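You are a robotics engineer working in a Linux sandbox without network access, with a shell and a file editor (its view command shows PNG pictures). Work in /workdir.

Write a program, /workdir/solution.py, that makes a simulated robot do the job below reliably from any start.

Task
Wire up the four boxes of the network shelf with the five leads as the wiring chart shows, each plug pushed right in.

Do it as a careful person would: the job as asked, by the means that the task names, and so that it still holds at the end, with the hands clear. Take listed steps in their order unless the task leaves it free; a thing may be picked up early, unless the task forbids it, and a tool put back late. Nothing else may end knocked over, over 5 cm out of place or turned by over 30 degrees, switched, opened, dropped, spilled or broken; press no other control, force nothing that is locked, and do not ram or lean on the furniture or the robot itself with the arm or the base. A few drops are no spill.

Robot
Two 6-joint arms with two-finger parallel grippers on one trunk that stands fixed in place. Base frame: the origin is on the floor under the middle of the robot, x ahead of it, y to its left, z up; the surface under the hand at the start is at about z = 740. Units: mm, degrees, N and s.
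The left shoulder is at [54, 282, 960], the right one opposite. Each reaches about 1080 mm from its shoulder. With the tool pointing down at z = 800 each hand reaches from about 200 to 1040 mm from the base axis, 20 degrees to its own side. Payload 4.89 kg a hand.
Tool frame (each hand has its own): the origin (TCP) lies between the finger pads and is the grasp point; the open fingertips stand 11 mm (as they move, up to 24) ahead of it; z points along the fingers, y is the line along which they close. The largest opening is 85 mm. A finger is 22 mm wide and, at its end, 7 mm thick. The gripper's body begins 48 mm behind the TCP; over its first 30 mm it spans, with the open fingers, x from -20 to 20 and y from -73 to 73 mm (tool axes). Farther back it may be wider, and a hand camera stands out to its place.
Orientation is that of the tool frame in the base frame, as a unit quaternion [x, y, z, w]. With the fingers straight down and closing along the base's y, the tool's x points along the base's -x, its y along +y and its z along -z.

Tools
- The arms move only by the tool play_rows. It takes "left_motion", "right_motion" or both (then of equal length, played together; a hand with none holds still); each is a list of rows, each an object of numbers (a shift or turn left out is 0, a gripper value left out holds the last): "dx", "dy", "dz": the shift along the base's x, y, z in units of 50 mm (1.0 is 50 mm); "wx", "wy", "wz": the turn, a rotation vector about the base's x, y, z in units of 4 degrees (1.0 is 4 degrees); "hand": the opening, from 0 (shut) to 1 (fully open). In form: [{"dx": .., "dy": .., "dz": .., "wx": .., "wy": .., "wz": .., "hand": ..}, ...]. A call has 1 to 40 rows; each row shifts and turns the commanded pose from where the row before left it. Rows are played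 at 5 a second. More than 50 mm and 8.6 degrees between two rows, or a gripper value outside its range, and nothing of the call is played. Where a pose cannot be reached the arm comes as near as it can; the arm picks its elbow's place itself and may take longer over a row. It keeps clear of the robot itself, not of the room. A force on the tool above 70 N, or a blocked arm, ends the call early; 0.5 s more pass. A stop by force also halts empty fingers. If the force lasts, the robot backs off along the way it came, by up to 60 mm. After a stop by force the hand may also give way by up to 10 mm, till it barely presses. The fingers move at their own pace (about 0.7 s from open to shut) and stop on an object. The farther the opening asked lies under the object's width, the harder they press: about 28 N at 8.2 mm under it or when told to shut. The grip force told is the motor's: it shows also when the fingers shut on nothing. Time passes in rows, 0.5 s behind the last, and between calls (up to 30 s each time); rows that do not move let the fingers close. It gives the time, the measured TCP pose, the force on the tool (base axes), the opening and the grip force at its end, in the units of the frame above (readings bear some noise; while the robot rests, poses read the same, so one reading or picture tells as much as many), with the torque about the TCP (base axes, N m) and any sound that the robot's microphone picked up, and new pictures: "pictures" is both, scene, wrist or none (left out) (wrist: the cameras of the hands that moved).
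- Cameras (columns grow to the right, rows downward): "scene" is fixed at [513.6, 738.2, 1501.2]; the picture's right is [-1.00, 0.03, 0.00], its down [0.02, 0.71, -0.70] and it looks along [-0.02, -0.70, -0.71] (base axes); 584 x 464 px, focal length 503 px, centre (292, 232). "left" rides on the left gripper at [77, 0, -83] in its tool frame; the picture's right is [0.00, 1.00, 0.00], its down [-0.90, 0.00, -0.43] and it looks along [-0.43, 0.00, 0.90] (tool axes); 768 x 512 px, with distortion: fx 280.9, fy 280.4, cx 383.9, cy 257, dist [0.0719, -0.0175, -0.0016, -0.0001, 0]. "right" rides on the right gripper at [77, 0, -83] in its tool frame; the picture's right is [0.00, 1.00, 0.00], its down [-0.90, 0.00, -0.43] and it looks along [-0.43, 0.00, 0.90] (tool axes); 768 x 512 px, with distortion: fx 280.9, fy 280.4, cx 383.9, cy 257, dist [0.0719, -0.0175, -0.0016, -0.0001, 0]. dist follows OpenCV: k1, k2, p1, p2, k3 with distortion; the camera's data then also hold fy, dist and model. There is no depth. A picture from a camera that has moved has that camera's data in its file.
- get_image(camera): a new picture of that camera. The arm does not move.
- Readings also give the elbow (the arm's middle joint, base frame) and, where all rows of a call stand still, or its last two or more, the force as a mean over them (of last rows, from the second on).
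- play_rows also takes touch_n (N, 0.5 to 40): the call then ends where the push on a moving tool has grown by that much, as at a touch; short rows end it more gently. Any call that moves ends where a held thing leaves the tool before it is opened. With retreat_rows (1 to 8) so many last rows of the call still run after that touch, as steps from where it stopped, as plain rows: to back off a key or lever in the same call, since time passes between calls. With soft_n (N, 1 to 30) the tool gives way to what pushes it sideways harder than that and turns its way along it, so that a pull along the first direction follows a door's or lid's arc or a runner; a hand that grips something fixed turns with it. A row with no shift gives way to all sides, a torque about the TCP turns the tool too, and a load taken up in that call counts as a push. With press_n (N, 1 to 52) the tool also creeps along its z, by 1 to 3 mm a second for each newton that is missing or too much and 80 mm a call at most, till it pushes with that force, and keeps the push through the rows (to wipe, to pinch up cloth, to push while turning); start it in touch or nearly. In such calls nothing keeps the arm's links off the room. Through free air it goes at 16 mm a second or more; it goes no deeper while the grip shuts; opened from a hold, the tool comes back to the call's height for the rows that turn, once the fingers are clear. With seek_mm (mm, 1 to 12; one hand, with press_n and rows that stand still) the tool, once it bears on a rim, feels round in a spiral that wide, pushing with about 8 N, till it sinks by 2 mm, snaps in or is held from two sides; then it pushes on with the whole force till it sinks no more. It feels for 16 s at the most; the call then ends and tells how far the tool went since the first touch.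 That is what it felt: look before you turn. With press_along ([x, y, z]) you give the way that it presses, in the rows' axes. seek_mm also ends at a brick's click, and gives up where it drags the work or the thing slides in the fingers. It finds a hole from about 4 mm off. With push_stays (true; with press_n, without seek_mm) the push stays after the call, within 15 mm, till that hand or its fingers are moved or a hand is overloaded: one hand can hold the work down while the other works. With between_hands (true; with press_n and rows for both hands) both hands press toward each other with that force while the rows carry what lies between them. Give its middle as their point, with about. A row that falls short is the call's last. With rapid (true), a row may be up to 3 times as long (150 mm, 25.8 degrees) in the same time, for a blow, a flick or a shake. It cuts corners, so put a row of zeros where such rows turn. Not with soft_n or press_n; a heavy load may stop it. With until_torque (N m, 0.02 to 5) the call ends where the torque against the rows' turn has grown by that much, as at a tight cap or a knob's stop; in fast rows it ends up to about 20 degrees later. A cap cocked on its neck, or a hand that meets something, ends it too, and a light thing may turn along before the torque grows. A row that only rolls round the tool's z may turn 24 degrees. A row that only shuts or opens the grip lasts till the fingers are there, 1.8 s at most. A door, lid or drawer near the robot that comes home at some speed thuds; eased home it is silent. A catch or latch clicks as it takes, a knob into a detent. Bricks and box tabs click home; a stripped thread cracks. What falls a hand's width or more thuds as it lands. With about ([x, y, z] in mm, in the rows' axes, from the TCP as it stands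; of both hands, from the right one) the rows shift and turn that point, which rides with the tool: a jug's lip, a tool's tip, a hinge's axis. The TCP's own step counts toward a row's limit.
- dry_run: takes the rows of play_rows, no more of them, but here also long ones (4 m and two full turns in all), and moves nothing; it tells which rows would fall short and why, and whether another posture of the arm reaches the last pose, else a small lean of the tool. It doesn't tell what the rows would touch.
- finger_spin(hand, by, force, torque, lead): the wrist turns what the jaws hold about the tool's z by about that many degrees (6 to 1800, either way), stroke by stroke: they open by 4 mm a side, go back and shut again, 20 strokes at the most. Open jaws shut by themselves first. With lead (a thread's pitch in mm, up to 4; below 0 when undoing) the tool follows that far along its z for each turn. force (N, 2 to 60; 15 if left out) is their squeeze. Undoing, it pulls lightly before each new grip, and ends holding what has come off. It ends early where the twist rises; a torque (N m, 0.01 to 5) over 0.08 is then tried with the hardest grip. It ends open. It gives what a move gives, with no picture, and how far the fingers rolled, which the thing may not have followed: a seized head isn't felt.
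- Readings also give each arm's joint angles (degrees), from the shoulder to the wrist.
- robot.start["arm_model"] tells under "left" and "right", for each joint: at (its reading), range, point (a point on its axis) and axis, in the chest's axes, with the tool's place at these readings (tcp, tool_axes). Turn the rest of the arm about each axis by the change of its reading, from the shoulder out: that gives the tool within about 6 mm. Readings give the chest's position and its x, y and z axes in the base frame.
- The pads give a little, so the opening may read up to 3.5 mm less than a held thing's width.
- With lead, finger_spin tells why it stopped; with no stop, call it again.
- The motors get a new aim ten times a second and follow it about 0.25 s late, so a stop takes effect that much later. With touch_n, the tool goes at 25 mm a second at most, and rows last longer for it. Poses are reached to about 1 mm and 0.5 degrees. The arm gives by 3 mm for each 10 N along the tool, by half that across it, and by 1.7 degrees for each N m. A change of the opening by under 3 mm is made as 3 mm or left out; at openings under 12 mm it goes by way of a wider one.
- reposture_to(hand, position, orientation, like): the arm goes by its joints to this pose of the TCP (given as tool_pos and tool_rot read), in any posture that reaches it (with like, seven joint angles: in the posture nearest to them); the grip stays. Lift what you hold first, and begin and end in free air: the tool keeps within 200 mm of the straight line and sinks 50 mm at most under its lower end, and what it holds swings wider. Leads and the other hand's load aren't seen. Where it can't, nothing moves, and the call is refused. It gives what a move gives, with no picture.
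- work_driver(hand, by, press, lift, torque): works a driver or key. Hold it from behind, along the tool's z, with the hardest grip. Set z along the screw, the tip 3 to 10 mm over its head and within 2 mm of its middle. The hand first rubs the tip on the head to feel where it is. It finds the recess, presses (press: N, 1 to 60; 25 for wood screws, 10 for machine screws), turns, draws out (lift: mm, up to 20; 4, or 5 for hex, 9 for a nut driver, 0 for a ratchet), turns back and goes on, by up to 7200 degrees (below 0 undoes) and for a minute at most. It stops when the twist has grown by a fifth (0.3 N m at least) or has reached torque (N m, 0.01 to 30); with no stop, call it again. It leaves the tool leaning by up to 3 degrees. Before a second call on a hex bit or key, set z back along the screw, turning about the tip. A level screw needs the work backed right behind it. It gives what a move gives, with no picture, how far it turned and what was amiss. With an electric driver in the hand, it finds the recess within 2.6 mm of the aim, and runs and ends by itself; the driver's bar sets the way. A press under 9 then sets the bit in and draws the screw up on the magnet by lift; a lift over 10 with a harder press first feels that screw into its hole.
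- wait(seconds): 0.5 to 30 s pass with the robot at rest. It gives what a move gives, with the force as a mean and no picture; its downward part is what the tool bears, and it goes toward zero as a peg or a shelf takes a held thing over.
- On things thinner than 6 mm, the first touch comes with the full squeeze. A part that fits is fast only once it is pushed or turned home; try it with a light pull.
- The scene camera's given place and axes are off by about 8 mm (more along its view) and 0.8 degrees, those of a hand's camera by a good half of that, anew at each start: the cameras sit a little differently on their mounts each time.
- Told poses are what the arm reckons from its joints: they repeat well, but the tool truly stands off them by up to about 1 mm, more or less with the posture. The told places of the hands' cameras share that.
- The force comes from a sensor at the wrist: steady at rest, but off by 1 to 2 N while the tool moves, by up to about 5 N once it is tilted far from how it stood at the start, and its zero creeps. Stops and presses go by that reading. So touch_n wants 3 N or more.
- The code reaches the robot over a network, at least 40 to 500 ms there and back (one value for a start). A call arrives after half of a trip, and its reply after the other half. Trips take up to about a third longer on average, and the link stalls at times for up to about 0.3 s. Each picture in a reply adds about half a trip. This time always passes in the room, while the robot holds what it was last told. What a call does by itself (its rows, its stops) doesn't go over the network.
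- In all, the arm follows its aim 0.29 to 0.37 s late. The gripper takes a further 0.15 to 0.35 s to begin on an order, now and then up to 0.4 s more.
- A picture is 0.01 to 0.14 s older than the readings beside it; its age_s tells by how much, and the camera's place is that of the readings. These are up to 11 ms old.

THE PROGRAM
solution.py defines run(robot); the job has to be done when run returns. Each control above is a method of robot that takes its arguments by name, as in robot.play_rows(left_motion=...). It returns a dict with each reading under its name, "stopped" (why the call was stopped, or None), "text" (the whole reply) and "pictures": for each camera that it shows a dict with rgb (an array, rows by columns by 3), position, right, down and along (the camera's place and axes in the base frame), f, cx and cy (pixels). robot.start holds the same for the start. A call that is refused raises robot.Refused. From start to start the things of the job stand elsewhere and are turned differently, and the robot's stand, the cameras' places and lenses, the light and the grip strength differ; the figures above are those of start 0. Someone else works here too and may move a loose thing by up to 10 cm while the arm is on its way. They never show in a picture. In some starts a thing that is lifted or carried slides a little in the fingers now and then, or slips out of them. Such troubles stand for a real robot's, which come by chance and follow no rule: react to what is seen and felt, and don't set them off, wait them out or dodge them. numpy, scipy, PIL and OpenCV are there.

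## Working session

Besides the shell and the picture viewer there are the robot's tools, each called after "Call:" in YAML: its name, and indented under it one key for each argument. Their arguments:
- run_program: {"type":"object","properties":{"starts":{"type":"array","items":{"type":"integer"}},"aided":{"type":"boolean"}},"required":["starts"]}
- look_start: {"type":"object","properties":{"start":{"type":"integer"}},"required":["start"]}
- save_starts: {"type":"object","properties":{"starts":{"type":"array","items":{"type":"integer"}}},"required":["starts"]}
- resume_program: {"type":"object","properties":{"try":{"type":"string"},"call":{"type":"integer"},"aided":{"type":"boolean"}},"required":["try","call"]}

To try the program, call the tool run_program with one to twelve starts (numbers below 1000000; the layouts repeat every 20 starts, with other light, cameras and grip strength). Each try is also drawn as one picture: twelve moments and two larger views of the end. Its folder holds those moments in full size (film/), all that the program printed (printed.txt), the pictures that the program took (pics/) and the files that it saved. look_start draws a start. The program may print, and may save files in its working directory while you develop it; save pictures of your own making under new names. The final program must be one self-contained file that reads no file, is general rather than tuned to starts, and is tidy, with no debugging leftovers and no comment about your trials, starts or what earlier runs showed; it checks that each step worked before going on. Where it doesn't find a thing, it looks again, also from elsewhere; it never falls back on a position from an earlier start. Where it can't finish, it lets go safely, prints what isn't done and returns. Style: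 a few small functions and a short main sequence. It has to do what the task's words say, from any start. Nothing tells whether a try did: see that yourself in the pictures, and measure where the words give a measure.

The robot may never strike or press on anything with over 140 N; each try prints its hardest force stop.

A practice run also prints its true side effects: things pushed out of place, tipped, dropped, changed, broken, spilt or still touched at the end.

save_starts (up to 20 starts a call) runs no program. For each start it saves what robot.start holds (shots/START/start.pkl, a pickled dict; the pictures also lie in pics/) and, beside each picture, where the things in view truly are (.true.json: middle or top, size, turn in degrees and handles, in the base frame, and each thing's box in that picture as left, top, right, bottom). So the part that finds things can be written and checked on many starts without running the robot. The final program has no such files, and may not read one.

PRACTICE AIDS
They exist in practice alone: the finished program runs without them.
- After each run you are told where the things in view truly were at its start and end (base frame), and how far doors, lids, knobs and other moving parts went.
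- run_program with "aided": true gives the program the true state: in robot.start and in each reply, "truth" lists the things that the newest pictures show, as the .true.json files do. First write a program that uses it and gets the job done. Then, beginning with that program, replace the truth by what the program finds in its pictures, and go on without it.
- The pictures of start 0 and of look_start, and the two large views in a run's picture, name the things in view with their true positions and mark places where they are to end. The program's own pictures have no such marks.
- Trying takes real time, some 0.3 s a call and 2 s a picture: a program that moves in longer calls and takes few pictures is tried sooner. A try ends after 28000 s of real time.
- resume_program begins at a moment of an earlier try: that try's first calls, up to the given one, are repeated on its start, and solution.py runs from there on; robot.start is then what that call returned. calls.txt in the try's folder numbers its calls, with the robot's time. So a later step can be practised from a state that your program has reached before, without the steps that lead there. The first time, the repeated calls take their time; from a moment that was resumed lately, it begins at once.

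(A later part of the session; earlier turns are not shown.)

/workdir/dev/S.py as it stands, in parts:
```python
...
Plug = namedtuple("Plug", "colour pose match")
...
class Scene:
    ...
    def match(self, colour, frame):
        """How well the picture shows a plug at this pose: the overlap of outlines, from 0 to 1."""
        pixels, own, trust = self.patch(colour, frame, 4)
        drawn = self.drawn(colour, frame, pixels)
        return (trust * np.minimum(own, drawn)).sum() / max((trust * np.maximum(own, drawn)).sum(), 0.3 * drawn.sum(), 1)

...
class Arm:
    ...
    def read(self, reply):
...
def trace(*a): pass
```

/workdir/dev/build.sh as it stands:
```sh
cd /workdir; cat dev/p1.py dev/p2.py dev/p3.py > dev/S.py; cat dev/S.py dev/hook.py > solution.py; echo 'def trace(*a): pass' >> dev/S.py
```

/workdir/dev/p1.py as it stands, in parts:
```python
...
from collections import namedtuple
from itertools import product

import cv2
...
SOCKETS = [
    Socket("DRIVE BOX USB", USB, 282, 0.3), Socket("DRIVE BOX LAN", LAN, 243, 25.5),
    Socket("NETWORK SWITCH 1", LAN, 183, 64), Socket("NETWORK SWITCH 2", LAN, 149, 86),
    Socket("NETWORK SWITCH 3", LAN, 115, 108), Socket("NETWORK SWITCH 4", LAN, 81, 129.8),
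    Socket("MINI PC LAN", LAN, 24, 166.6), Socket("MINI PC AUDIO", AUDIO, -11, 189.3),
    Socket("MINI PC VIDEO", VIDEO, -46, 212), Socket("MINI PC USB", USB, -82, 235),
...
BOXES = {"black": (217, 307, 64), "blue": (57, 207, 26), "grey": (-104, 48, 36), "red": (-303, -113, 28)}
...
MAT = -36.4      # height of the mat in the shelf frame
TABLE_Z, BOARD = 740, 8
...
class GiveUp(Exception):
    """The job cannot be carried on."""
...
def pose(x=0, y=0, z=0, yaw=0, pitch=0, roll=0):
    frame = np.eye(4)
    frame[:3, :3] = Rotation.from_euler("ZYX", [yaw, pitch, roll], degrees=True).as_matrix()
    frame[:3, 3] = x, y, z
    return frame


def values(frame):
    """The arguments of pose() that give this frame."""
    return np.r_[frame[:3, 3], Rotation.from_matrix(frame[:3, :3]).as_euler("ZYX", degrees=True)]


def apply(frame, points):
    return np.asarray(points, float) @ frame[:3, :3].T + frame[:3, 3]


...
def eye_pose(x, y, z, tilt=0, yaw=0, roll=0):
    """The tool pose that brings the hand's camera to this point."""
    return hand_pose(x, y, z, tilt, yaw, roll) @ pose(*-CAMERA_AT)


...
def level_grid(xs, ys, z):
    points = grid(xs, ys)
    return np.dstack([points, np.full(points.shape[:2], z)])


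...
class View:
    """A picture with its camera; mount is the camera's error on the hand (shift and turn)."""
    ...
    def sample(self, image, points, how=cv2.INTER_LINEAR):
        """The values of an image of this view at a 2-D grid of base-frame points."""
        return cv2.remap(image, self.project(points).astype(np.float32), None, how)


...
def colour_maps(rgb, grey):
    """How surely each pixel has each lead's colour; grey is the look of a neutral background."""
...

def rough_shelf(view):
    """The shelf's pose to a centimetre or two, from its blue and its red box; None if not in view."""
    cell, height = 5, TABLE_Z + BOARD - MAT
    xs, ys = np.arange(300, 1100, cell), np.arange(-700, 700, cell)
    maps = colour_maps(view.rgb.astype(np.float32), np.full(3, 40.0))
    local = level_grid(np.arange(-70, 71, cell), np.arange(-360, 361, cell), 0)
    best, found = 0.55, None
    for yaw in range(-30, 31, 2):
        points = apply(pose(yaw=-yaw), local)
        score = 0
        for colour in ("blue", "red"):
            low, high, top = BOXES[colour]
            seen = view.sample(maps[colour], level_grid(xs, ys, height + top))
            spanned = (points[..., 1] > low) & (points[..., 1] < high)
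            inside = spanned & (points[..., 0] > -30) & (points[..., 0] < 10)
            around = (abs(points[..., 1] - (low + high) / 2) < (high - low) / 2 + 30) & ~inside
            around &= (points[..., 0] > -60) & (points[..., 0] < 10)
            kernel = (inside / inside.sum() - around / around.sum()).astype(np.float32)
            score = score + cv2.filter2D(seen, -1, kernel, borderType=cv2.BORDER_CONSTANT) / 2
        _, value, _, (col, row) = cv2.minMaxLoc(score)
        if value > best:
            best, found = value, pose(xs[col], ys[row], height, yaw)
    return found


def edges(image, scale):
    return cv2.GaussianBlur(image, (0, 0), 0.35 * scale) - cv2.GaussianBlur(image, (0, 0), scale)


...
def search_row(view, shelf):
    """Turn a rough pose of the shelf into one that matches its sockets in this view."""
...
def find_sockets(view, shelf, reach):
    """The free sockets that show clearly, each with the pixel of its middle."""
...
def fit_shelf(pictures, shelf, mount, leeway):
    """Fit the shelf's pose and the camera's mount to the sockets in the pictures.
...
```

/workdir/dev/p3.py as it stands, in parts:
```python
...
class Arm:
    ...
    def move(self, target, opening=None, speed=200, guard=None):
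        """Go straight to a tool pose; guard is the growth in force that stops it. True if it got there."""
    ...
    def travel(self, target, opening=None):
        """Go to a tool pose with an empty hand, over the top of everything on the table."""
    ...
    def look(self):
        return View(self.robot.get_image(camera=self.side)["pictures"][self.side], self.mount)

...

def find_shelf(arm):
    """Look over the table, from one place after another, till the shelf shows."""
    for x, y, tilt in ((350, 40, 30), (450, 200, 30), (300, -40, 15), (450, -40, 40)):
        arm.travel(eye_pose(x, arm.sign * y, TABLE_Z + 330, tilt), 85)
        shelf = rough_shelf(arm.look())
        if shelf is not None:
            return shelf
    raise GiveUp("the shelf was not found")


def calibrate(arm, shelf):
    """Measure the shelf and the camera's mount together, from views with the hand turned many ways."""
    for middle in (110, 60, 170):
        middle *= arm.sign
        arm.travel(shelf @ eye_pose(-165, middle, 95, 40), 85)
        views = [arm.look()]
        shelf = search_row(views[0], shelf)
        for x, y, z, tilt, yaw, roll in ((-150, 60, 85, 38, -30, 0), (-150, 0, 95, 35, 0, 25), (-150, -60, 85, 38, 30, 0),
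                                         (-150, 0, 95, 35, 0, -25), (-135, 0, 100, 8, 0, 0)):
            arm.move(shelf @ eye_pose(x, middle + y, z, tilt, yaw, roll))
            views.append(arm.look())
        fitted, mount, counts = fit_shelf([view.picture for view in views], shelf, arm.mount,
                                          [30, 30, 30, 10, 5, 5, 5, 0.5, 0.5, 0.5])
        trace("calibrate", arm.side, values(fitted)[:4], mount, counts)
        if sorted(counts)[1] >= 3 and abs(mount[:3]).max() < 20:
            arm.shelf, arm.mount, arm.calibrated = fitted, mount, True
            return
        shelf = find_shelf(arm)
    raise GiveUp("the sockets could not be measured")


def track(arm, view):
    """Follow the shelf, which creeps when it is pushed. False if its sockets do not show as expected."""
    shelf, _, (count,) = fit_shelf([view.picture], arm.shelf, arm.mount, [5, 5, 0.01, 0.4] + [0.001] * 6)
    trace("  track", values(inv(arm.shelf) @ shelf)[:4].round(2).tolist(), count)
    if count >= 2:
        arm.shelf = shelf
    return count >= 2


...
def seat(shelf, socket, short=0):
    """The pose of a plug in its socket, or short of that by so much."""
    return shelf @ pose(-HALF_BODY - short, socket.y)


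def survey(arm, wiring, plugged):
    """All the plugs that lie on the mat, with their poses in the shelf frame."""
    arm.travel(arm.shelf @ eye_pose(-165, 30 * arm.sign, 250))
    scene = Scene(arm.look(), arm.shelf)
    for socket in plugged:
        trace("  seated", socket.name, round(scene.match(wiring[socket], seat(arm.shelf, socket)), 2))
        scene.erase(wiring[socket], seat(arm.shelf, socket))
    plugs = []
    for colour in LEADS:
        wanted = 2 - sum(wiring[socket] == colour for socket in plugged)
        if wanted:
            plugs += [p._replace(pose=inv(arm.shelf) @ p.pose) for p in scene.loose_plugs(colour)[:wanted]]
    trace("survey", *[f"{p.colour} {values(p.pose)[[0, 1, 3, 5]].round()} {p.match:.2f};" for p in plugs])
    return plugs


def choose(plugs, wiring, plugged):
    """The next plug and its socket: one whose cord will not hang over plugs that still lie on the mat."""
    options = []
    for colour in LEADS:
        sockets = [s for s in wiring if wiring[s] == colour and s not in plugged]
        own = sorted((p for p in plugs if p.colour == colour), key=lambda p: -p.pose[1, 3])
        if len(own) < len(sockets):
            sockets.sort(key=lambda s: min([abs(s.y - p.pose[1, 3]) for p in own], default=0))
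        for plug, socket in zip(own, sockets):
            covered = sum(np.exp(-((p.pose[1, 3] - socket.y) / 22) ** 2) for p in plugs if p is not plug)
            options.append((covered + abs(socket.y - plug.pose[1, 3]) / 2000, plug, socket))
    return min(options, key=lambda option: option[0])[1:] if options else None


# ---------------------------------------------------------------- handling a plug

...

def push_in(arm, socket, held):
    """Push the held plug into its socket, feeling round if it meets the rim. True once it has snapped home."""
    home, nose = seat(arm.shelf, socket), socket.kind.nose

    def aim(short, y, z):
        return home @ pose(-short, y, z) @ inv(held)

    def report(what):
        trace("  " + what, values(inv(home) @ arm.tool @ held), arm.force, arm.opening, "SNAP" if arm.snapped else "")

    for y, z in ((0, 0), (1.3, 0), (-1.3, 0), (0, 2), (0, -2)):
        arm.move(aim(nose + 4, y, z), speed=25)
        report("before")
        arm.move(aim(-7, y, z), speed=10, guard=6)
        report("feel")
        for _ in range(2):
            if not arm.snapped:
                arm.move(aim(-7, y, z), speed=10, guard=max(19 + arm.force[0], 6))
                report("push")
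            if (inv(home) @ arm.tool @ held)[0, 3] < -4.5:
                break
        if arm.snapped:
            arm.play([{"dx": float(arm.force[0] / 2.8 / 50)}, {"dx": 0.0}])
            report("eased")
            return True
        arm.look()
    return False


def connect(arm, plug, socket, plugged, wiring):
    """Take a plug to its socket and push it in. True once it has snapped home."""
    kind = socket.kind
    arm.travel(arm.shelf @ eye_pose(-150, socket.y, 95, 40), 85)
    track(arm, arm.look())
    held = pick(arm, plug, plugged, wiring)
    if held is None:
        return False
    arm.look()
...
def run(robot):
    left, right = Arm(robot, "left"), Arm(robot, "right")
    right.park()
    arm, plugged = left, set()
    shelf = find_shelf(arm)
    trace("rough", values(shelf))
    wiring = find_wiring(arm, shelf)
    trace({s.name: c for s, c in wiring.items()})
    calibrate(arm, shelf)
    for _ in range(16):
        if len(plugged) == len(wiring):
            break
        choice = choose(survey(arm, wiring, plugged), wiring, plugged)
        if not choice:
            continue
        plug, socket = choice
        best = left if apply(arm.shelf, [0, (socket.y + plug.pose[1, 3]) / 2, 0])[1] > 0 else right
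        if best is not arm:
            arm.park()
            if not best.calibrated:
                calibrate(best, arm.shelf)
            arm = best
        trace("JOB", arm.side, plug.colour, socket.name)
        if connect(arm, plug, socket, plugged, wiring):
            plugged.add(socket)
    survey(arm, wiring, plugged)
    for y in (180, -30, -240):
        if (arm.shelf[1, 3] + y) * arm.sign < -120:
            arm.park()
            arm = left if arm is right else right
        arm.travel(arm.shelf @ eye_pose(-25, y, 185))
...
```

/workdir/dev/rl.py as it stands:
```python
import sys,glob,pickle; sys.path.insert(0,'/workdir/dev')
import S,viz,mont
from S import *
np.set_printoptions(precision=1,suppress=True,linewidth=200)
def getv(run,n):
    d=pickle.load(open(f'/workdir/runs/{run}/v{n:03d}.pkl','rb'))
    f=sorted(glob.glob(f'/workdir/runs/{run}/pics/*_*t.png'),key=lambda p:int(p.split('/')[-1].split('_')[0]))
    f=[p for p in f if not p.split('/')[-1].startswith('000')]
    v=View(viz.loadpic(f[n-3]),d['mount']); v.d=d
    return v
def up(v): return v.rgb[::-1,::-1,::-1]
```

View /workdir/tmp/a.png

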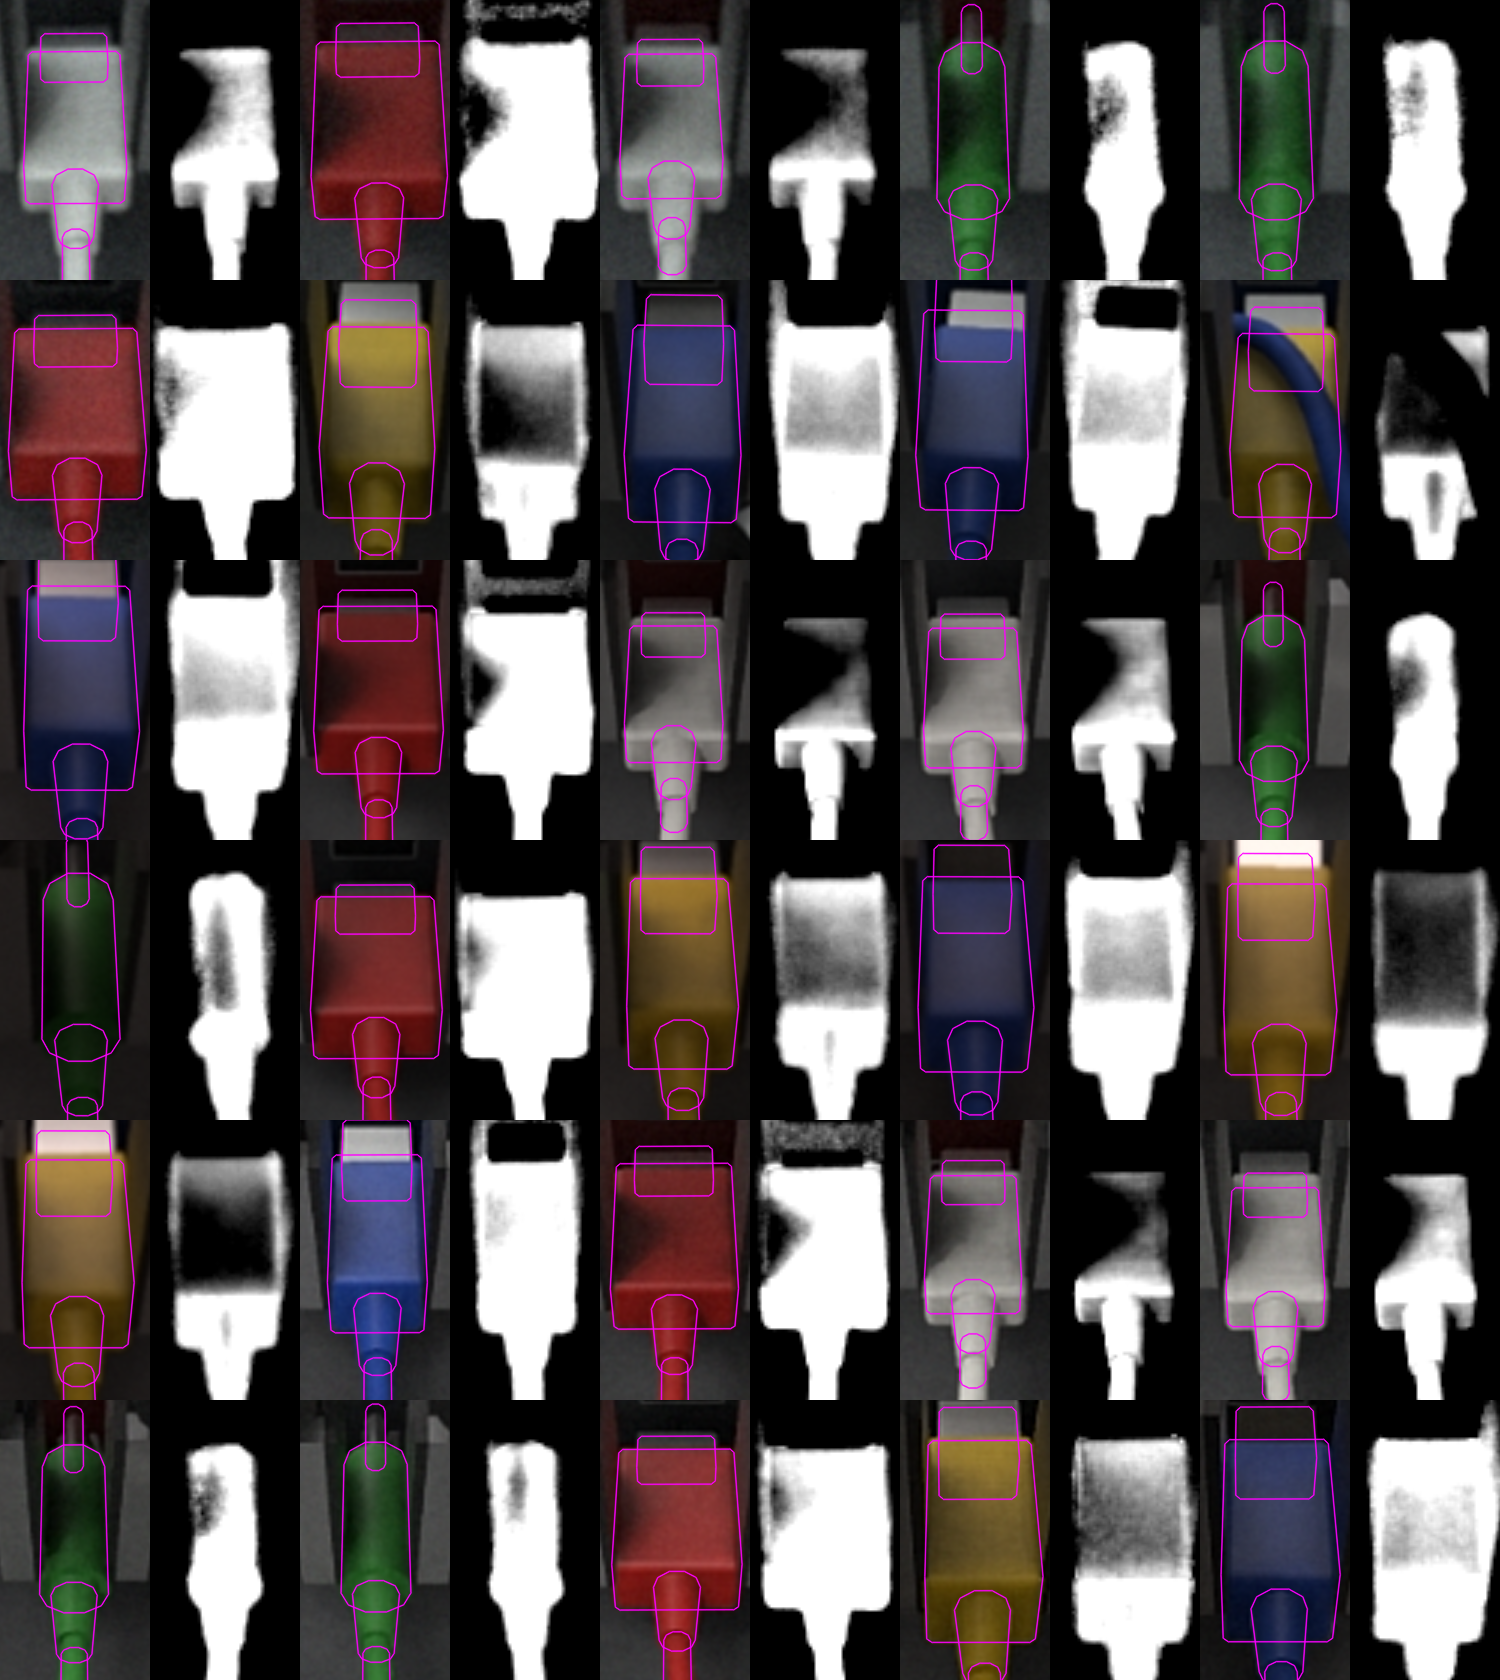

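```bash
cd /workdir && python3 - <<'E'
s=open('dev/p1.py').read()
i=s.index('def rough_shelf'); j=s.index('def edges(')
s=s[:i]+'''def rough_shelf(view):
    """The shelf's pose to a centimetre, from the feet of its blue and its red box; None if not in view."""
    cell, height = 4, TABLE_Z + BOARD
    xs, ys = np.arange(300, 1100, cell), np.arange(-700, 700, cell)
    maps = colour_maps(view.rgb.astype(np.float32), np.full(3, 40.0))
    local = level_grid(np.arange(-120, 121, cell), np.arange(-360, 361, cell), 0)
    best, found = 0.4, None
    for yaw in range(-20, 21, 2):
        x, y, _ = np.moveaxis(apply(pose(yaw=-yaw), local), -1, 0)
        score = 0
        for colour in ("blue", "red"):
            low, high, _ = BOXES[colour]
            inside = (x > 0) & (x < 30) & (y > low) & (y < high)
            around = (x > -25) & (x < 30) & (y > low - 25) & (y < high + 25) & ~inside
            kernel = (inside / inside.sum() - around / around.sum()).astype(np.float32)
            seen = view.sample(maps[colour], level_grid(xs, ys, height))
            score = score + cv2.filter2D(seen, -1, kernel, borderType=cv2.BORDER_CONSTANT) / 2
        _, value, _, (col, row) = cv2.minMaxLoc(score)
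        if value > best:
            best, found = value, pose(xs[col], ys[row], height - MAT, yaw)
    trace("rough", round(best, 2), None if found is None else values(found)[:4])
    return found


'''+s[j:]
open('dev/p1.py','w').write(s)
E
sh dev/build.sh; cat > tmp/r1.py <<'E'
import sys; sys.path.insert(0,'/workdir/dev')
from rl import *
S.trace=print
for run in sys.argv[1:]:
    v=getv(run,3); r=rough_shelf(v)
    print('   ',run,[l.split('calibrate')[1][:40] for l in open(f'runs/{run}/log.txt') if 'calibrate' in l][:1])
E
python3 tmp/r1.py 006_start0 006_start5 006_start11 008_start1 008_start2 008_start3 008_start4
```

```text
rough 0.63 [624.   28.  784.4   0. ]
    006_start0 [' left [622.9  30.2 784.4   0.2] [-4.   1']
rough 0.6 [800.   20.  784.4  -2. ]
    006_start5 [' left [770.7  28.7 784.9   0.8] [ 0.  -1']
rough 0.67 [740.   80.  784.4   0. ]
    006_start11 [' left [722.2  80.2 784.1   0. ] [-0.1 -2']
rough 0.65 [576.  -28.  784.4  -2. ]
    008_start1 [' left [569.2 -21.5 784.   -0.8] [-0.4 -0']
rough 0.61 [736.  -28.  784.4  -2. ]
    008_start2 [' left [721.9 -20.  786.5 -34.5] [0. 0. 0']
rough 0.67 [740.   24.  784.4  -2. ]
    008_start3 [' left [722.4  30.1 784.5   0. ] [ 3.7  2']
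rough 0.62 [ 624.  -136.   784.4    0. ]
    008_start4 [' left [ 621.5 -120.4  784.3    0. ] [ 4.']
```

```bash
cd /workdir && cat > tmp/r1.py <<'E'
import sys; sys.path.insert(0,'/workdir/dev')
from rl import *
S.trace=lambda *a: print(*a,end=' ')
for run in sys.argv[1:]:
    sh=values(getv(run,11).d['shelf'])[:4] if getv(run,11).d['shelf'] is not None else 0
    for n in (3,5,11):
        v=View(getv(run,n).picture); S.trace=lambda *a: print(a[1],None if a[2] is None else (a[2]-sh)[[0,1,3]],end=' | '); r=rough_shelf(v)
    print(run)
E
sed -i 's/inside = (x > 0) & (x < 30)/inside = (x > 0) \& (x < 20)/; s/around = (x > -25) & (x < 30)/around = (x > -30) \& (x < 20)/' dev/p1.py; sh dev/build.sh
python3 tmp/r1.py 006_start0 006_start5 006_start11 008_start1 008_start3 008_start4
```

```text
0.69 [ 9.1 -2.2 -0.2] | 0.48 [21.1 -6.2 -2.2] | 0.65 [ 1.1  5.8 -0.2] | 006_start0
0.64 [33.3 -0.7 -0.8] | 0.46 [33.3 35.3 -4.8] | 0.67 [13.3 -8.7 -0.8] | 006_start5
0.73 [25.8 -0.2 -0. ] | 0.48 [13.8 -4.2 -0. ] | 0.66 [ 13.8 -12.2  -0. ] | 006_start11
0.66 [ 6.8 -6.5 -1.2] | 0.4 None | 0.66 [ 10.8 -10.5  -1.2] | 008_start1
0.71 [17.6 -2.1 -2. ] | 0.47 [ 21.6 -14.1  -2. ] | 0.69 [  9.6 -10.1  -0. ] | 008_start3
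0.66 [  2.5 -15.6  -0. ] | 0.42 [  6.5 -11.6  -0. ] | 0.69 [ 6.5 -3.6 -0. ] | 008_start4
```

```bash
cd /workdir && python3 - <<'E'
s=open('dev/p1.py').read()
s=s.replace('''            inside = (x > 0) & (x < 20) & (y > low) & (y < high)
            around = (x > -30) & (x < 20) &''','''            inside = (x > 8) & (x < 28) & (y > low) & (y < high)
            around = (x > -22) & (x < 28) &''').replace('best, found = 0.4, None','best, found = 0.45, None')
s=s.replace('from itertools import product\n','from functools import lru_cache\nfrom itertools import product\n')
open('dev/p1.py','w').write(s)
s=open('dev/p3.py').read()
i=s.index('def find_shelf'); j=s.index('def track(')
s=s[:i]+'''def find_shelf(arm):
    """Look over the table, from one place after another, till the shelf shows; then look from above."""
    for x, y, tilt in ((350, 40, 30), (450, 200, 30), (300, -40, 15), (450, -40, 40)):
        arm.travel(eye_pose(x, arm.sign * y, TABLE_Z + 330, tilt), 85)
        shelf = rough_shelf(arm.look())
        if shelf is not None:
            arm.travel(shelf @ eye_pose(-175, 0, 250, 5))
            closer = rough_shelf(arm.look())
            if closer is not None and norm((closer - shelf)[:3, 3]) < 130:
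                return closer
    raise GiveUp("the shelf was not found")


def calibrate(arm, shelf):
    """Measure the shelf and the camera's mount together, from views with the hand turned many ways."""
    for middle in (110, 60, 0, 140):
        middle *= arm.sign
        arm.travel(shelf @ eye_pose(-165, middle, 95, 40), 85)
        views = [arm.look()]
        shelf = search_row(views[0], shelf)
        if len(find_sockets(views[0], shelf, 4)) >= 3:
            for x, y, z, tilt, yaw, roll in ((-150, 60, 85, 38, -30, 0), (-150, 0, 95, 35, 0, 25), (-150, -60, 85, 38, 30, 0),
                                             (-150, 0, 95, 35, 0, -25), (-135, 0, 100, 8, 0, 0)):
                arm.move(shelf @ eye_pose(x, middle + y, z, tilt, yaw, roll))
                views.append(arm.look())
            fitted, mount, counts = fit_shelf([view.picture for view in views], shelf, arm.mount,
                                              [30, 30, 30, 10, 5, 5, 5, 0.5, 0.5, 0.5])
            trace("calibrate", arm.side, values(fitted)[:4], mount, counts)
            if sorted(counts)[1] >= 3 and abs(mount[:3]).max() < 20:
                arm.shelf, arm.mount, arm.calibrated = fitted, mount, True
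                return
        trace("CALIBRATION AGAIN")
        shelf = find_shelf(arm)
    raise GiveUp("the sockets could not be measured")


'''+s[j:]
i=s.index('def choose('); j=s.index('# ---------------------------------------------------------------- handling')
s=s[:i]+'''def choose(plugs, sockets):
    """The plug and socket to begin with, such that in the whole rest of the job the cords get least in the way.

    sockets gives the colour for each socket that is still to be filled.
    """
    across = [plug.pose[1, 3] for plug in plugs]

    def trouble(i, socket, lying):
        twins = [across[k] for k in lying if plugs[k].colour == plugs[i].colour]
        cord = socket.y + sum(np.clip((y - socket.y) / 10, -12, 12) for y in twins)
        covered = sum(np.exp(-((across[k] - cord) / 28) ** 2) for k in lying)
        # Carried across the lead's other plug while that is loose, the cord would turn it over.
        crossed = any((y - across[i]) * (y - socket.y) < 0 for y in twins)
        return covered + 2 * crossed + abs(socket.y - across[i]) * (1 + len(twins)) / 2000

    @lru_cache(None)
    def best(lying, free):
        options = [(trouble(i, s, lying - {i}) + best(lying - {i}, free - {s})[0], i, s)
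                   for i in lying for s in free if sockets[s] == plugs[i].colour]
        return min(options, key=lambda option: option[0], default=(0, None, None))

    _, i, socket = best(frozenset(range(len(plugs))), frozenset(sockets))
    return plugs[i], socket


'''+s[j:]
i=s.index('def push_in('); j=s.index('def connect(')
s=s[:i]+'''def push_in(arm, socket, held):
    """Push the held plug into its socket, feeling round if it meets the rim. True once it has snapped home."""
    home, nose = seat(arm.shelf, socket), socket.kind.nose

    def aim(short, y, z):
        return home @ pose(-short, y, z) @ inv(held)

    def push(y, z, force):
        """Push with up to this force and ease off again. Gives whether it snapped, and the gap that is left."""
        arm.move(aim(-force / 2.6 - 1, y, z), speed=10, guard=force)
        snapped = arm.snapped
        trace("  push", force, values(inv(home) @ arm.tool @ held), arm.force, arm.opening, "SNAP" if snapped else "")
        if arm.force @ home[:3, 0] < -4:
            arm.move(arm.tool @ pose(*(arm.force @ home[:3, 0] / 3 * home[:3, 0] @ arm.tool[:3, :3])))
        return snapped or arm.snapped, -(inv(home) @ arm.tool @ held)[0, 3]

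    for y, z in ((0, 0), (0, -2), (0, 2), (1.3, 0), (-1.3, 0), (0, -4), (0, 4)):
        arm.move(aim(nose + 5, y, z), speed=25)
        for force, deep_enough in ((12, 8.5), (20, 5), (28, 0)):
            snapped, gap = push(y, z, force)
            if snapped:
                return True
            if gap > deep_enough:
                break
        arm.look()
    return False


'''+s[j:]
s=s.replace('''        choice = choose(survey(arm, wiring, plugged), wiring, plugged)
        if not choice:
            continue
        plug, socket = choice
''','''        plugs = survey(arm, wiring, plugged)
        if not plugs:
            continue
        plug, socket = choose(plugs, {s: c for s, c in wiring.items() if s not in plugged})
''').replace('''    trace("rough", values(shelf))\n''','').replace('''    trace({s.name: c for s, c in wiring.items()})\n''','')
s=s.replace('''        trace("  seated", socket.name, round(scene.match(wiring[socket], seat(arm.shelf, socket)), 2))\n''','')
s=s.replace('''trace("JOB", arm.side, plug.colour, socket.name)''','''trace("JOB", arm.side, plug.colour, round(plug.pose[1, 3]), socket.name)''')
open('dev/p3.py','w').write(s)
E
sh dev/build.sh; cat > tmp/pl.py <<'E'
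import sys,time; sys.path.insert(0,'/workdir/dev')
from rl import *
w={SOCKETS[i]: c for i, c in {1: "blue", 4: "blue", 2: "yellow", 6: "yellow", 7: "green", 12: "green", 8: "red", 14: "red", 9: "white", 13: "white"}.items()}
pl=[Plug(c,pose(-64,y),1) for c,ys in dict(yellow=(316,244),blue=(176,104),green=(36,-36),white=(-104,-176),red=(-244,-316)).items() for y in ys]
while pl:
    t=time.time(); p,s=choose(pl,w); print(p.colour,p.pose[1,3],s.name,round(time.time()-t,1)); pl=[q for q in pl if q is not p]; del w[s]
E
python3 tmp/pl.py
```

```text
green -36.0 MINI PC AUDIO 0.6
white -104.0 MINI PC USB 0.2
red -244.0 MINI PC VIDEO 0.0
red -316.0 DESK SWITCH VIDEO B 0.0
white -176.0 DESK SWITCH USB B 0.0
green 36.0 DESK SWITCH AUDIO 0.0
blue 104.0 NETWORK SWITCH 3 0.0
yellow 244.0 MINI PC LAN 0.0
blue 176.0 DRIVE BOX LAN 0.0
yellow 316.0 NETWORK SWITCH 1 0.0
```

```bash
cd /workdir && python3 - <<'E'
s=open('dev/p3.py').read()
s=s.replace('''        covered = sum(np.exp(-((across[k] - cord) / 28) ** 2) for k in lying)
''','''        covered = sum(np.exp(-((across[k] - cord) / 25) ** 2) for k in lying)
        covered += 0.3 * sum((across[k] - socket.y) * (across[k] - y) < 0 for k in lying for y in twins)
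''')
open('dev/p3.py','w').write(s)
E
sh dev/build.sh; python3 tmp/pl.py
```

```text
red -316.0 DESK SWITCH VIDEO B 0.6
green -36.0 MINI PC AUDIO 0.2
white -104.0 MINI PC USB 0.0
red -244.0 MINI PC VIDEO 0.0
white -176.0 DESK SWITCH USB B 0.0
green 36.0 DESK SWITCH AUDIO 0.0
blue 104.0 NETWORK SWITCH 3 0.0
yellow 244.0 MINI PC LAN 0.0
blue 176.0 DRIVE BOX LAN 0.0
yellow 316.0 NETWORK SWITCH 1 0.0
```

Call:
run_program:
  starts: [2,6,7,8,9,10,12,13]
  aided: true

```text
start 2: the program ran to its end; ended at 398 s after 294 calls; force stops 0; side effects: none; picture: runs/009_start2/film.png
truly, at the start (base frame, mm): blue network lead middle [552.0, 125.0, 750.0]; blue network plug middle [659.0, 159.0, 754.0], turned -91.0 degrees; blue network plug middle [658.0, 87.0, 754.0], turned -91.0 degrees; yellow network lead middle [554.0, 265.0, 750.0]; yellow network plug middle [661.0, 299.0, 754.0], turned -91.0 degrees; yellow network plug middle [660.0, 227.0, 754.0], turned -91.0 degrees; green audio lead middle [550.0, -16.0, 750.0]; green audio plug middle [657.0, 19.0, 753.0], turned -91.0 degrees; green audio plug middle [656.0, -53.0, 753.0], turned -91.0 degrees; red video lead middle [546.0, -295.0, 750.0]; red video plug middle [651.0, -261.0, 753.0], turned -91.0 degrees; red video plug middle [650.0, -333.0, 753.0], turned -91.0 degrees; white usb lead middle [548.0, -156.0, 750.0]; white usb plug middle [653.0, -121.0, 752.0], turned -91.0 degrees; white usb plug middle [652.0, -193.0, 752.0], turned -91.0 degrees; black project board middle [647.0, -17.0, 751.0], turned -91.0 degrees
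truly, at the end (base frame, mm): blue network lead middle [609.0, 159.0, 766.0]; blue network plug middle [711.0, 225.0, 784.0], turned -90.0 degrees; blue network plug middle [710.0, 97.0, 784.0], turned -91.0 degrees; yellow network lead middle [610.0, 87.0, 768.0]; yellow network plug middle [710.0, 165.0, 784.0], turned -90.0 degrees; yellow network plug middle [709.0, 6.0, 784.0], turned -91.0 degrees; green audio lead middle [625.0, -125.0, 777.0]; green audio plug middle [707.0, -227.0, 784.0], turned -91.0 degrees; green audio plug middle [709.0, -29.0, 784.0], turned -90.0 degrees; red video lead middle [620.0, -181.0, 772.0]; red video plug middle [706.0, -64.0, 784.0], turned -89.0 degrees; red video plug middle [704.0, -298.0, 784.0], turned -91.0 degrees; white usb lead middle [609.0, -177.0, 766.0]; white usb plug middle [706.0, -100.0, 784.0], turned -90.0 degrees; white usb plug middle [704.0, -262.0, 784.0], turned -91.0 degrees
plugged 10

start 6: the program ran to its end; ended at 503 s after 297 calls; force stops 0; side effects: none; picture: runs/009_start6/film.png
truly, at the start (base frame, mm): blue network lead middle [404.0, 120.0, 750.0]; blue network plug middle [509.0, 156.0, 754.0], turned -90.0 degrees; blue network plug middle [509.0, 84.0, 754.0], turned -90.0 degrees; yellow network lead middle [404.0, 260.0, 750.0]; yellow network plug middle [509.0, 296.0, 754.0], turned -90.0 degrees; yellow network plug middle [509.0, 224.0, 754.0], turned -90.0 degrees; green audio lead middle [404.0, -21.0, 750.0]; green audio plug middle [510.0, 16.0, 753.0], turned -90.0 degrees; green audio plug middle [510.0, -56.0, 753.0], turned -90.0 degrees; red video lead middle [404.0, -300.0, 750.0]; red video plug middle [507.0, -264.0, 753.0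], turned -90.0 degrees; red video plug middle [507.0, -336.0, 753.0], turned -90.0 degrees; white usb lead middle [404.0, -161.0, 750.0]; white usb plug middle [507.0, -124.0, 752.0], turned -90.0 degrees; white usb plug middle [507.0, -196.0, 752.0], turned -90.0 degrees; teal t-shirt middle [708.0, 573.0, 784.0], its own corners (two of the hem, then the upper outer ends) [[700.0, 667.0, 743.0], [727.0, 563.0, 742.0], [579.0, 654.0, 752.0], [767.0, 642.0, 741.0]], the middle of its top edge [676.0, 463.0, 744.0], 12% lying open
truly, at the end (base frame, mm): blue network lead middle [459.0, 156.0, 766.0]; blue network plug middle [561.0, 223.0, 784.0], turned -90.0 degrees; blue network plug middle [561.0, 95.0, 784.0], turned -90.0 degrees; yellow network lead middle [461.0, 84.0, 768.0]; yellow network plug middle [561.0, 163.0, 784.0], turned -90.0 degrees; yellow network plug middle [561.0, 4.0, 784.0], turned -90.0 degrees; green audio lead middle [477.0, -128.0, 777.0]; green audio plug middle [561.0, -229.0, 784.0], turned -90.0 degrees; green audio plug middle [561.0, -31.0, 784.0], turned -90.0 degrees; red video lead middle [473.0, -183.0, 772.0]; red video plug middle [559.0, -66.0, 784.0], turned -90.0 degrees; red video plug middle [558.0, -300.0, 784.0], turned -91.0 degrees; white usb lead middle [462.0, -180.0, 766.0]; white usb plug middle [559.0, -102.0, 784.0], turned -90.0 degrees; white usb plug middle [559.0, -264.0, 784.0], turned -90.0 degrees; teal t-shirt middle [708.0, 573.0, 784.0], its own corners (two of the hem, then the upper outer ends) [[700.0, 667.0, 743.0], [727.0, 563.0, 742.0], [579.0, 654.0, 752.0], [767.0, 642.0, 741.0]], the middle of its top edge [676.0, 463.0, 744.0], 12% lying open
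plugged 10

start 7: the program ran to its end; ended at 425 s after 295 calls; force stops 0; side effects: none; picture: runs/009_start7/film.png
truly, at the start (base frame, mm): blue network lead middle [554.0, 120.0, 750.0]; blue network plug middle [659.0, 156.0, 754.0], turned -90.0 degrees; blue network plug middle [659.0, 84.0, 754.0], turned -90.0 degrees; yellow network lead middle [554.0, 260.0, 750.0]; yellow network plug middle [659.0, 296.0, 754.0], turned -90.0 degrees; yellow network plug middle [659.0, 224.0, 754.0], turned -90.0 degrees; green audio lead middle [554.0, -20.0, 750.0]; green audio plug middle [660.0, 16.0, 753.0], turned -90.0 degrees; green audio plug middle [660.0, -56.0, 753.0], turned -90.0 degrees; red video lead middle [554.0, -300.0, 750.0]; red video plug middle [658.0, -264.0, 753.0], turned -90.0 degrees; red video plug middle [658.0, -336.0, 753.0], turned -90.0 degrees; white usb lead middle [554.0, -160.0, 750.0]; white usb plug middle [658.0, -124.0, 752.0], turned -90.0 degrees; white usb plug middle [658.0, -196.0, 752.0], turned -90.0 degrees; black project board middle [650.0, -20.0, 751.0], turned -90.0 degrees
truly, at the end (base frame, mm): blue network lead middle [609.0, 155.0, 766.0]; blue network plug middle [710.0, 223.0, 784.0], turned -90.0 degrees; blue network plug middle [711.0, 95.0, 784.0], turned -90.0 degrees; yellow network lead middle [612.0, 83.0, 768.0]; yellow network plug middle [711.0, 163.0, 784.0], turned -90.0 degrees; yellow network plug middle [712.0, 4.0, 784.0], turned -90.0 degrees; green audio lead middle [629.0, -128.0, 777.0]; green audio plug middle [713.0, -229.0, 784.0], turned -90.0 degrees; green audio plug middle [712.0, -31.0, 784.0], turned -89.0 degrees; red video lead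 middle [636.0, -183.0, 775.0]; red video plug middle [711.0, -300.0, 784.0], turned -90.0 degrees; red video plug middle [710.0, -67.0, 784.0], turned -89.0 degrees; white usb lead middle [614.0, -181.0, 765.0]; white usb plug middle [710.0, -102.0, 784.0], turned -90.0 degrees; white usb plug middle [711.0, -264.0, 784.0], turned -90.0 degrees
plugged 10

start 8: the program ran to its end; ended at 544 s after 295 calls; force stops 0; side effects: none; picture: runs/009_start8/film.png
truly, at the start (base frame, mm): blue network lead middle [554.0, 170.0, 750.0]; blue network plug middle [659.0, 206.0, 754.0], turned -90.0 degrees; blue network plug middle [659.0, 134.0, 754.0], turned -90.0 degrees; yellow network lead middle [554.0, 310.0, 750.0]; yellow network plug middle [659.0, 346.0, 754.0], turned -90.0 degrees; yellow network plug middle [659.0, 274.0, 754.0], turned -90.0 degrees; green audio lead middle [554.0, 29.0, 750.0]; green audio plug middle [660.0, 66.0, 753.0], turned -90.0 degrees; green audio plug middle [660.0, -6.0, 753.0], turned -90.0 degrees; red video lead middle [554.0, -250.0, 750.0]; red video plug middle [657.0, -214.0, 753.0], turned -90.0 degrees; red video plug middle [657.0, -286.0, 753.0], turned -90.0 degrees; white usb lead middle [554.0, -111.0, 750.0]; white usb plug middle [657.0, -74.0, 752.0], turned -90.0 degrees; white usb plug middle [657.0, -146.0, 752.0], turned -90.0 degrees; black project board middle [650.0, 30.0, 751.0], turned -90.0 degrees
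truly, at the end (base frame, mm): blue network lead middle [610.0, 205.0, 766.0]; blue network plug middle [711.0, 273.0, 784.0], turned -90.0 degrees; blue network plug middle [712.0, 145.0, 784.0], turned -90.0 degrees; yellow network lead middle [612.0, 133.0, 768.0]; yellow network plug middle [710.0, 213.0, 785.0], turned -90.0 degrees; yellow network plug middle [712.0, 54.0, 784.0], turned -90.0 degrees; green audio lead middle [630.0, -79.0, 777.0]; green audio plug middle [714.0, -179.0, 784.0], turned -90.0 degrees; green audio plug middle [713.0, 18.0, 784.0], turned -89.0 degrees; red video lead middle [637.0, -133.0, 775.0]; red video plug middle [712.0, -250.0, 784.0], turned -91.0 degrees; red video plug middle [711.0, -17.0, 784.0], turned -89.0 degrees; white usb lead middle [615.0, -132.0, 765.0]; white usb plug middle [711.0, -52.0, 784.0], turned -90.0 degrees; white usb plug middle [712.0, -215.0, 783.0], turned -90.0 degrees
plugged 10

start 9: the program ran to its end; ended at 513 s after 305 calls; force stops 0; side effects: none; picture: runs/009_start9/film.png
truly, at the start (base frame, mm): blue network lead middle [465.0, 167.0, 750.0]; blue network plug middle [570.0, 204.0, 754.0], turned -90.0 degrees; blue network plug middle [571.0, 132.0, 754.0], turned -90.0 degrees; yellow network lead middle [464.0, 307.0, 750.0]; yellow network plug middle [570.0, 344.0, 754.0], turned -90.0 degrees; yellow network plug middle [570.0, 272.0, 754.0], turned -90.0 degrees; green audio lead middle [465.0, 27.0, 750.0]; green audio plug middle [572.0, 64.0, 753.0], turned -90.0 degrees; green audio plug middle [572.0, -8.0, 753.0], turned -90.0 degrees; red video lead middle [467.0, -252.0, 750.0]; red video plug middle [570.0, -216.0, 753.0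], turned -90.0 degrees; red video plug middle [571.0, -288.0, 753.0], turned -90.0 degrees; white usb lead middle [466.0, -113.0, 750.0]; white usb plug middle [570.0, -76.0, 752.0], turned -90.0 degrees; white usb plug middle [570.0, -148.0, 752.0], turned -90.0 degrees; network shelf middle [687.0, 28.0, 798.0], turned -90.0 degrees
truly, at the end (base frame, mm): blue network lead middle [526.0, 205.0, 766.0]; blue network plug middle [627.0, 143.0, 784.0], turned -90.0 degrees; yellow network lead middle [527.0, 133.0, 768.0]; yellow network plug middle [627.0, 211.0, 784.0], turned -89.0 degrees; yellow network plug middle [626.0, 53.0, 784.0], turned -91.0 degrees; green audio lead middle [544.0, -80.0, 777.0]; green audio plug middle [626.0, -180.0, 784.0], turned -91.0 degrees; green audio plug middle [627.0, 17.0, 784.0], turned -90.0 degrees; red video lead middle [539.0, -135.0, 772.0]; red video plug middle [625.0, -17.0, 784.0], turned -90.0 degrees; red video plug middle [624.0, -251.0, 784.0], turned -91.0 degrees; white usb lead middle [528.0, -133.0, 766.0]; white usb plug middle [624.0, -53.0, 784.0], turned -90.0 degrees; white usb plug middle [624.0, -215.0, 784.0], turned -90.0 degrees; teal t-shirt middle [758.0, 623.0, 784.0], its own corners (two of the hem, then the upper outer ends) [[750.0, 717.0, 743.0], [777.0, 613.0, 742.0], [629.0, 704.0, 752.0], [817.0, 692.0, 741.0]], the middle of its top edge [726.0, 513.0, 744.0], 12% lying open
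plugged 10

start 10: the program ran to its end; ended at 401 s after 292 calls; force stops 0; side effects: none; picture: runs/009_start10/film.png
truly, at the start (base frame, mm): blue network lead middle [599.0, 221.0, 750.0]; blue network plug middle [704.0, 259.0, 754.0], turned -89.0 degrees; blue network plug middle [705.0, 187.0, 754.0], turned -89.0 degrees; yellow network lead middle [596.0, 361.0, 750.0]; yellow network plug middle [701.0, 399.0, 754.0], turned -89.0 degrees; yellow network plug middle [703.0, 327.0, 754.0], turned -89.0 degrees; green audio lead middle [602.0, 81.0, 750.0]; green audio plug middle [707.0, 119.0, 753.0], turned -89.0 degrees; green audio plug middle [709.0, 47.0, 753.0], turned -89.0 degrees; red video lead middle [607.0, -198.0, 750.0]; red video plug middle [710.0, -161.0, 753.0], turned -89.0 degrees; red video plug middle [711.0, -233.0, 753.0], turned -89.0 degrees; white usb lead middle [604.0, -59.0, 750.0]; white usb plug middle [707.0, -21.0, 752.0], turned -89.0 degrees; white usb plug middle [709.0, -93.0, 752.0], turned -89.0 degrees
truly, at the end (base frame, mm): blue network lead middle [654.0, 257.0, 766.0]; blue network plug middle [754.0, 327.0, 784.0], turned -89.0 degrees; blue network plug middle [757.0, 199.0, 784.0], turned -89.0 degrees; yellow network lead middle [658.0, 186.0, 768.0]; yellow network plug middle [755.0, 267.0, 785.0], turned -89.0 degrees; yellow network plug middle [759.0, 108.0, 784.0], turned -89.0 degrees; green audio lead middle [679.0, -26.0, 777.0]; green audio plug middle [765.0, -125.0, 784.0], turned -89.0 degrees; green audio plug middle [760.0, 73.0, 784.0], turned -88.0 degrees; red video lead middle [676.0, -81.0, 772.0]; red video plug middle [759.0, 38.0, 784.0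], turned -88.0 degrees; red video plug middle [764.0, -196.0, 784.0], turned -89.0 degrees; white usb lead middle [665.0, -78.0, 766.0]; white usb plug middle [760.0, 2.0, 784.0], turned -89.0 degrees; white usb plug middle [763.0, -160.0, 784.0], turned -89.0 degrees
plugged 10

start 12: the program ran to its end; ended at 432 s after 297 calls; force stops 0; side effects: none; picture: runs/009_start12/film.png
truly, at the start (base frame, mm): blue network lead middle [454.0, 70.0, 750.0]; blue network plug middle [559.0, 106.0, 754.0], turned -90.0 degrees; blue network plug middle [559.0, 34.0, 754.0], turned -90.0 degrees; yellow network lead middle [454.0, 210.0, 750.0]; yellow network plug middle [559.0, 246.0, 754.0], turned -90.0 degrees; yellow network plug middle [559.0, 174.0, 754.0], turned -90.0 degrees; green audio lead middle [454.0, -71.0, 750.0]; green audio plug middle [560.0, -34.0, 753.0], turned -90.0 degrees; green audio plug middle [560.0, -106.0, 753.0], turned -90.0 degrees; red video lead middle [454.0, -350.0, 750.0]; red video plug middle [557.0, -314.0, 753.0], turned -90.0 degrees; red video plug middle [557.0, -386.0, 753.0], turned -90.0 degrees; white usb lead middle [454.0, -211.0, 750.0]; white usb plug middle [557.0, -174.0, 752.0], turned -90.0 degrees; white usb plug middle [557.0, -246.0, 752.0], turned -90.0 degrees; network shelf middle [675.0, -70.0, 798.0], turned -90.0 degrees
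truly, at the end (base frame, mm): blue network lead middle [509.0, 106.0, 766.0]; blue network plug middle [610.0, 173.0, 784.0], turned -90.0 degrees; blue network plug middle [611.0, 45.0, 784.0], turned -90.0 degrees; yellow network lead middle [511.0, 34.0, 768.0]; yellow network plug middle [610.0, 113.0, 784.0], turned -90.0 degrees; yellow network plug middle [611.0, -46.0, 784.0], turned -90.0 degrees; green audio lead middle [528.0, -178.0, 777.0]; green audio plug middle [612.0, -279.0, 784.0], turned -91.0 degrees; green audio plug middle [611.0, -81.0, 784.0], turned -90.0 degrees; red video lead middle [524.0, -233.0, 772.0]; red video plug middle [609.0, -116.0, 784.0], turned -90.0 degrees; red video plug middle [609.0, -350.0, 784.0], turned -90.0 degrees; white usb lead middle [513.0, -230.0, 766.0]; white usb plug middle [609.0, -152.0, 784.0], turned -90.0 degrees; white usb plug middle [609.0, -314.0, 784.0], turned -90.0 degrees; teal t-shirt middle [758.0, 523.0, 784.0], its own corners (two of the hem, then the upper outer ends) [[750.0, 617.0, 743.0], [777.0, 513.0, 742.0], [629.0, 604.0, 752.0], [817.0, 592.0, 741.0]], the middle of its top edge [726.0, 413.0, 744.0], 12% lying open
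plugged 10

start 13: the program ran to its end; ended at 486 s after 296 calls; force stops 0; side effects: none; picture: runs/009_start13/film.png
truly, at the start (base frame, mm): blue network lead middle [493.0, 167.0, 750.0]; blue network plug middle [598.0, 205.0, 754.0], turned -89.0 degrees; blue network plug middle [600.0, 133.0, 754.0], turned -89.0 degrees; yellow network lead middle [491.0, 307.0, 750.0]; yellow network plug middle [596.0, 345.0, 754.0], turned -89.0 degrees; yellow network plug middle [597.0, 273.0, 754.0], turned -89.0 degrees; green audio lead middle [496.0, 26.0, 750.0]; green audio plug middle [601.0, 65.0, 753.0], turned -89.0 degrees; green audio plug middle [603.0, -7.0, 753.0], turned -89.0 degrees; red video lead middle [501.0, -253.0, 750.0]; red video plug middle [604.0, -215.0, 753.0], turned -89.0 degrees; red video plug middle [605.0, -287.0, 753.0], turned -89.0 degrees; white usb lead middle [498.0, -114.0, 750.0]; white usb plug middle [601.0, -75.0, 752.0], turned -89.0 degrees; white usb plug middle [603.0, -147.0, 752.0], turned -89.0 degrees; black project board middle [592.0, 28.0, 751.0], turned -89.0 degrees
truly, at the end (base frame, mm): blue network lead middle [548.0, 203.0, 766.0]; blue network plug middle [649.0, 272.0, 784.0], turned -89.0 degrees; blue network plug middle [651.0, 144.0, 784.0], turned -89.0 degrees; yellow network lead middle [552.0, 131.0, 768.0]; yellow network plug middle [650.0, 212.0, 784.0], turned -89.0 degrees; yellow network plug middle [653.0, 53.0, 784.0], turned -89.0 degrees; green audio lead middle [573.0, -80.0, 777.0]; green audio plug middle [659.0, -179.0, 784.0], turned -89.0 degrees; green audio plug middle [654.0, 18.0, 784.0], turned -88.0 degrees; red video lead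 middle [570.0, -136.0, 772.0]; red video plug middle [653.0, -17.0, 784.0], turned -88.0 degrees; red video plug middle [658.0, -250.0, 784.0], turned -89.0 degrees; white usb lead middle [559.0, -133.0, 766.0]; white usb plug middle [653.0, -53.0, 784.0], turned -89.0 degrees; white usb plug middle [657.0, -214.0, 784.0], turned -89.0 degrees
plugged 10
```

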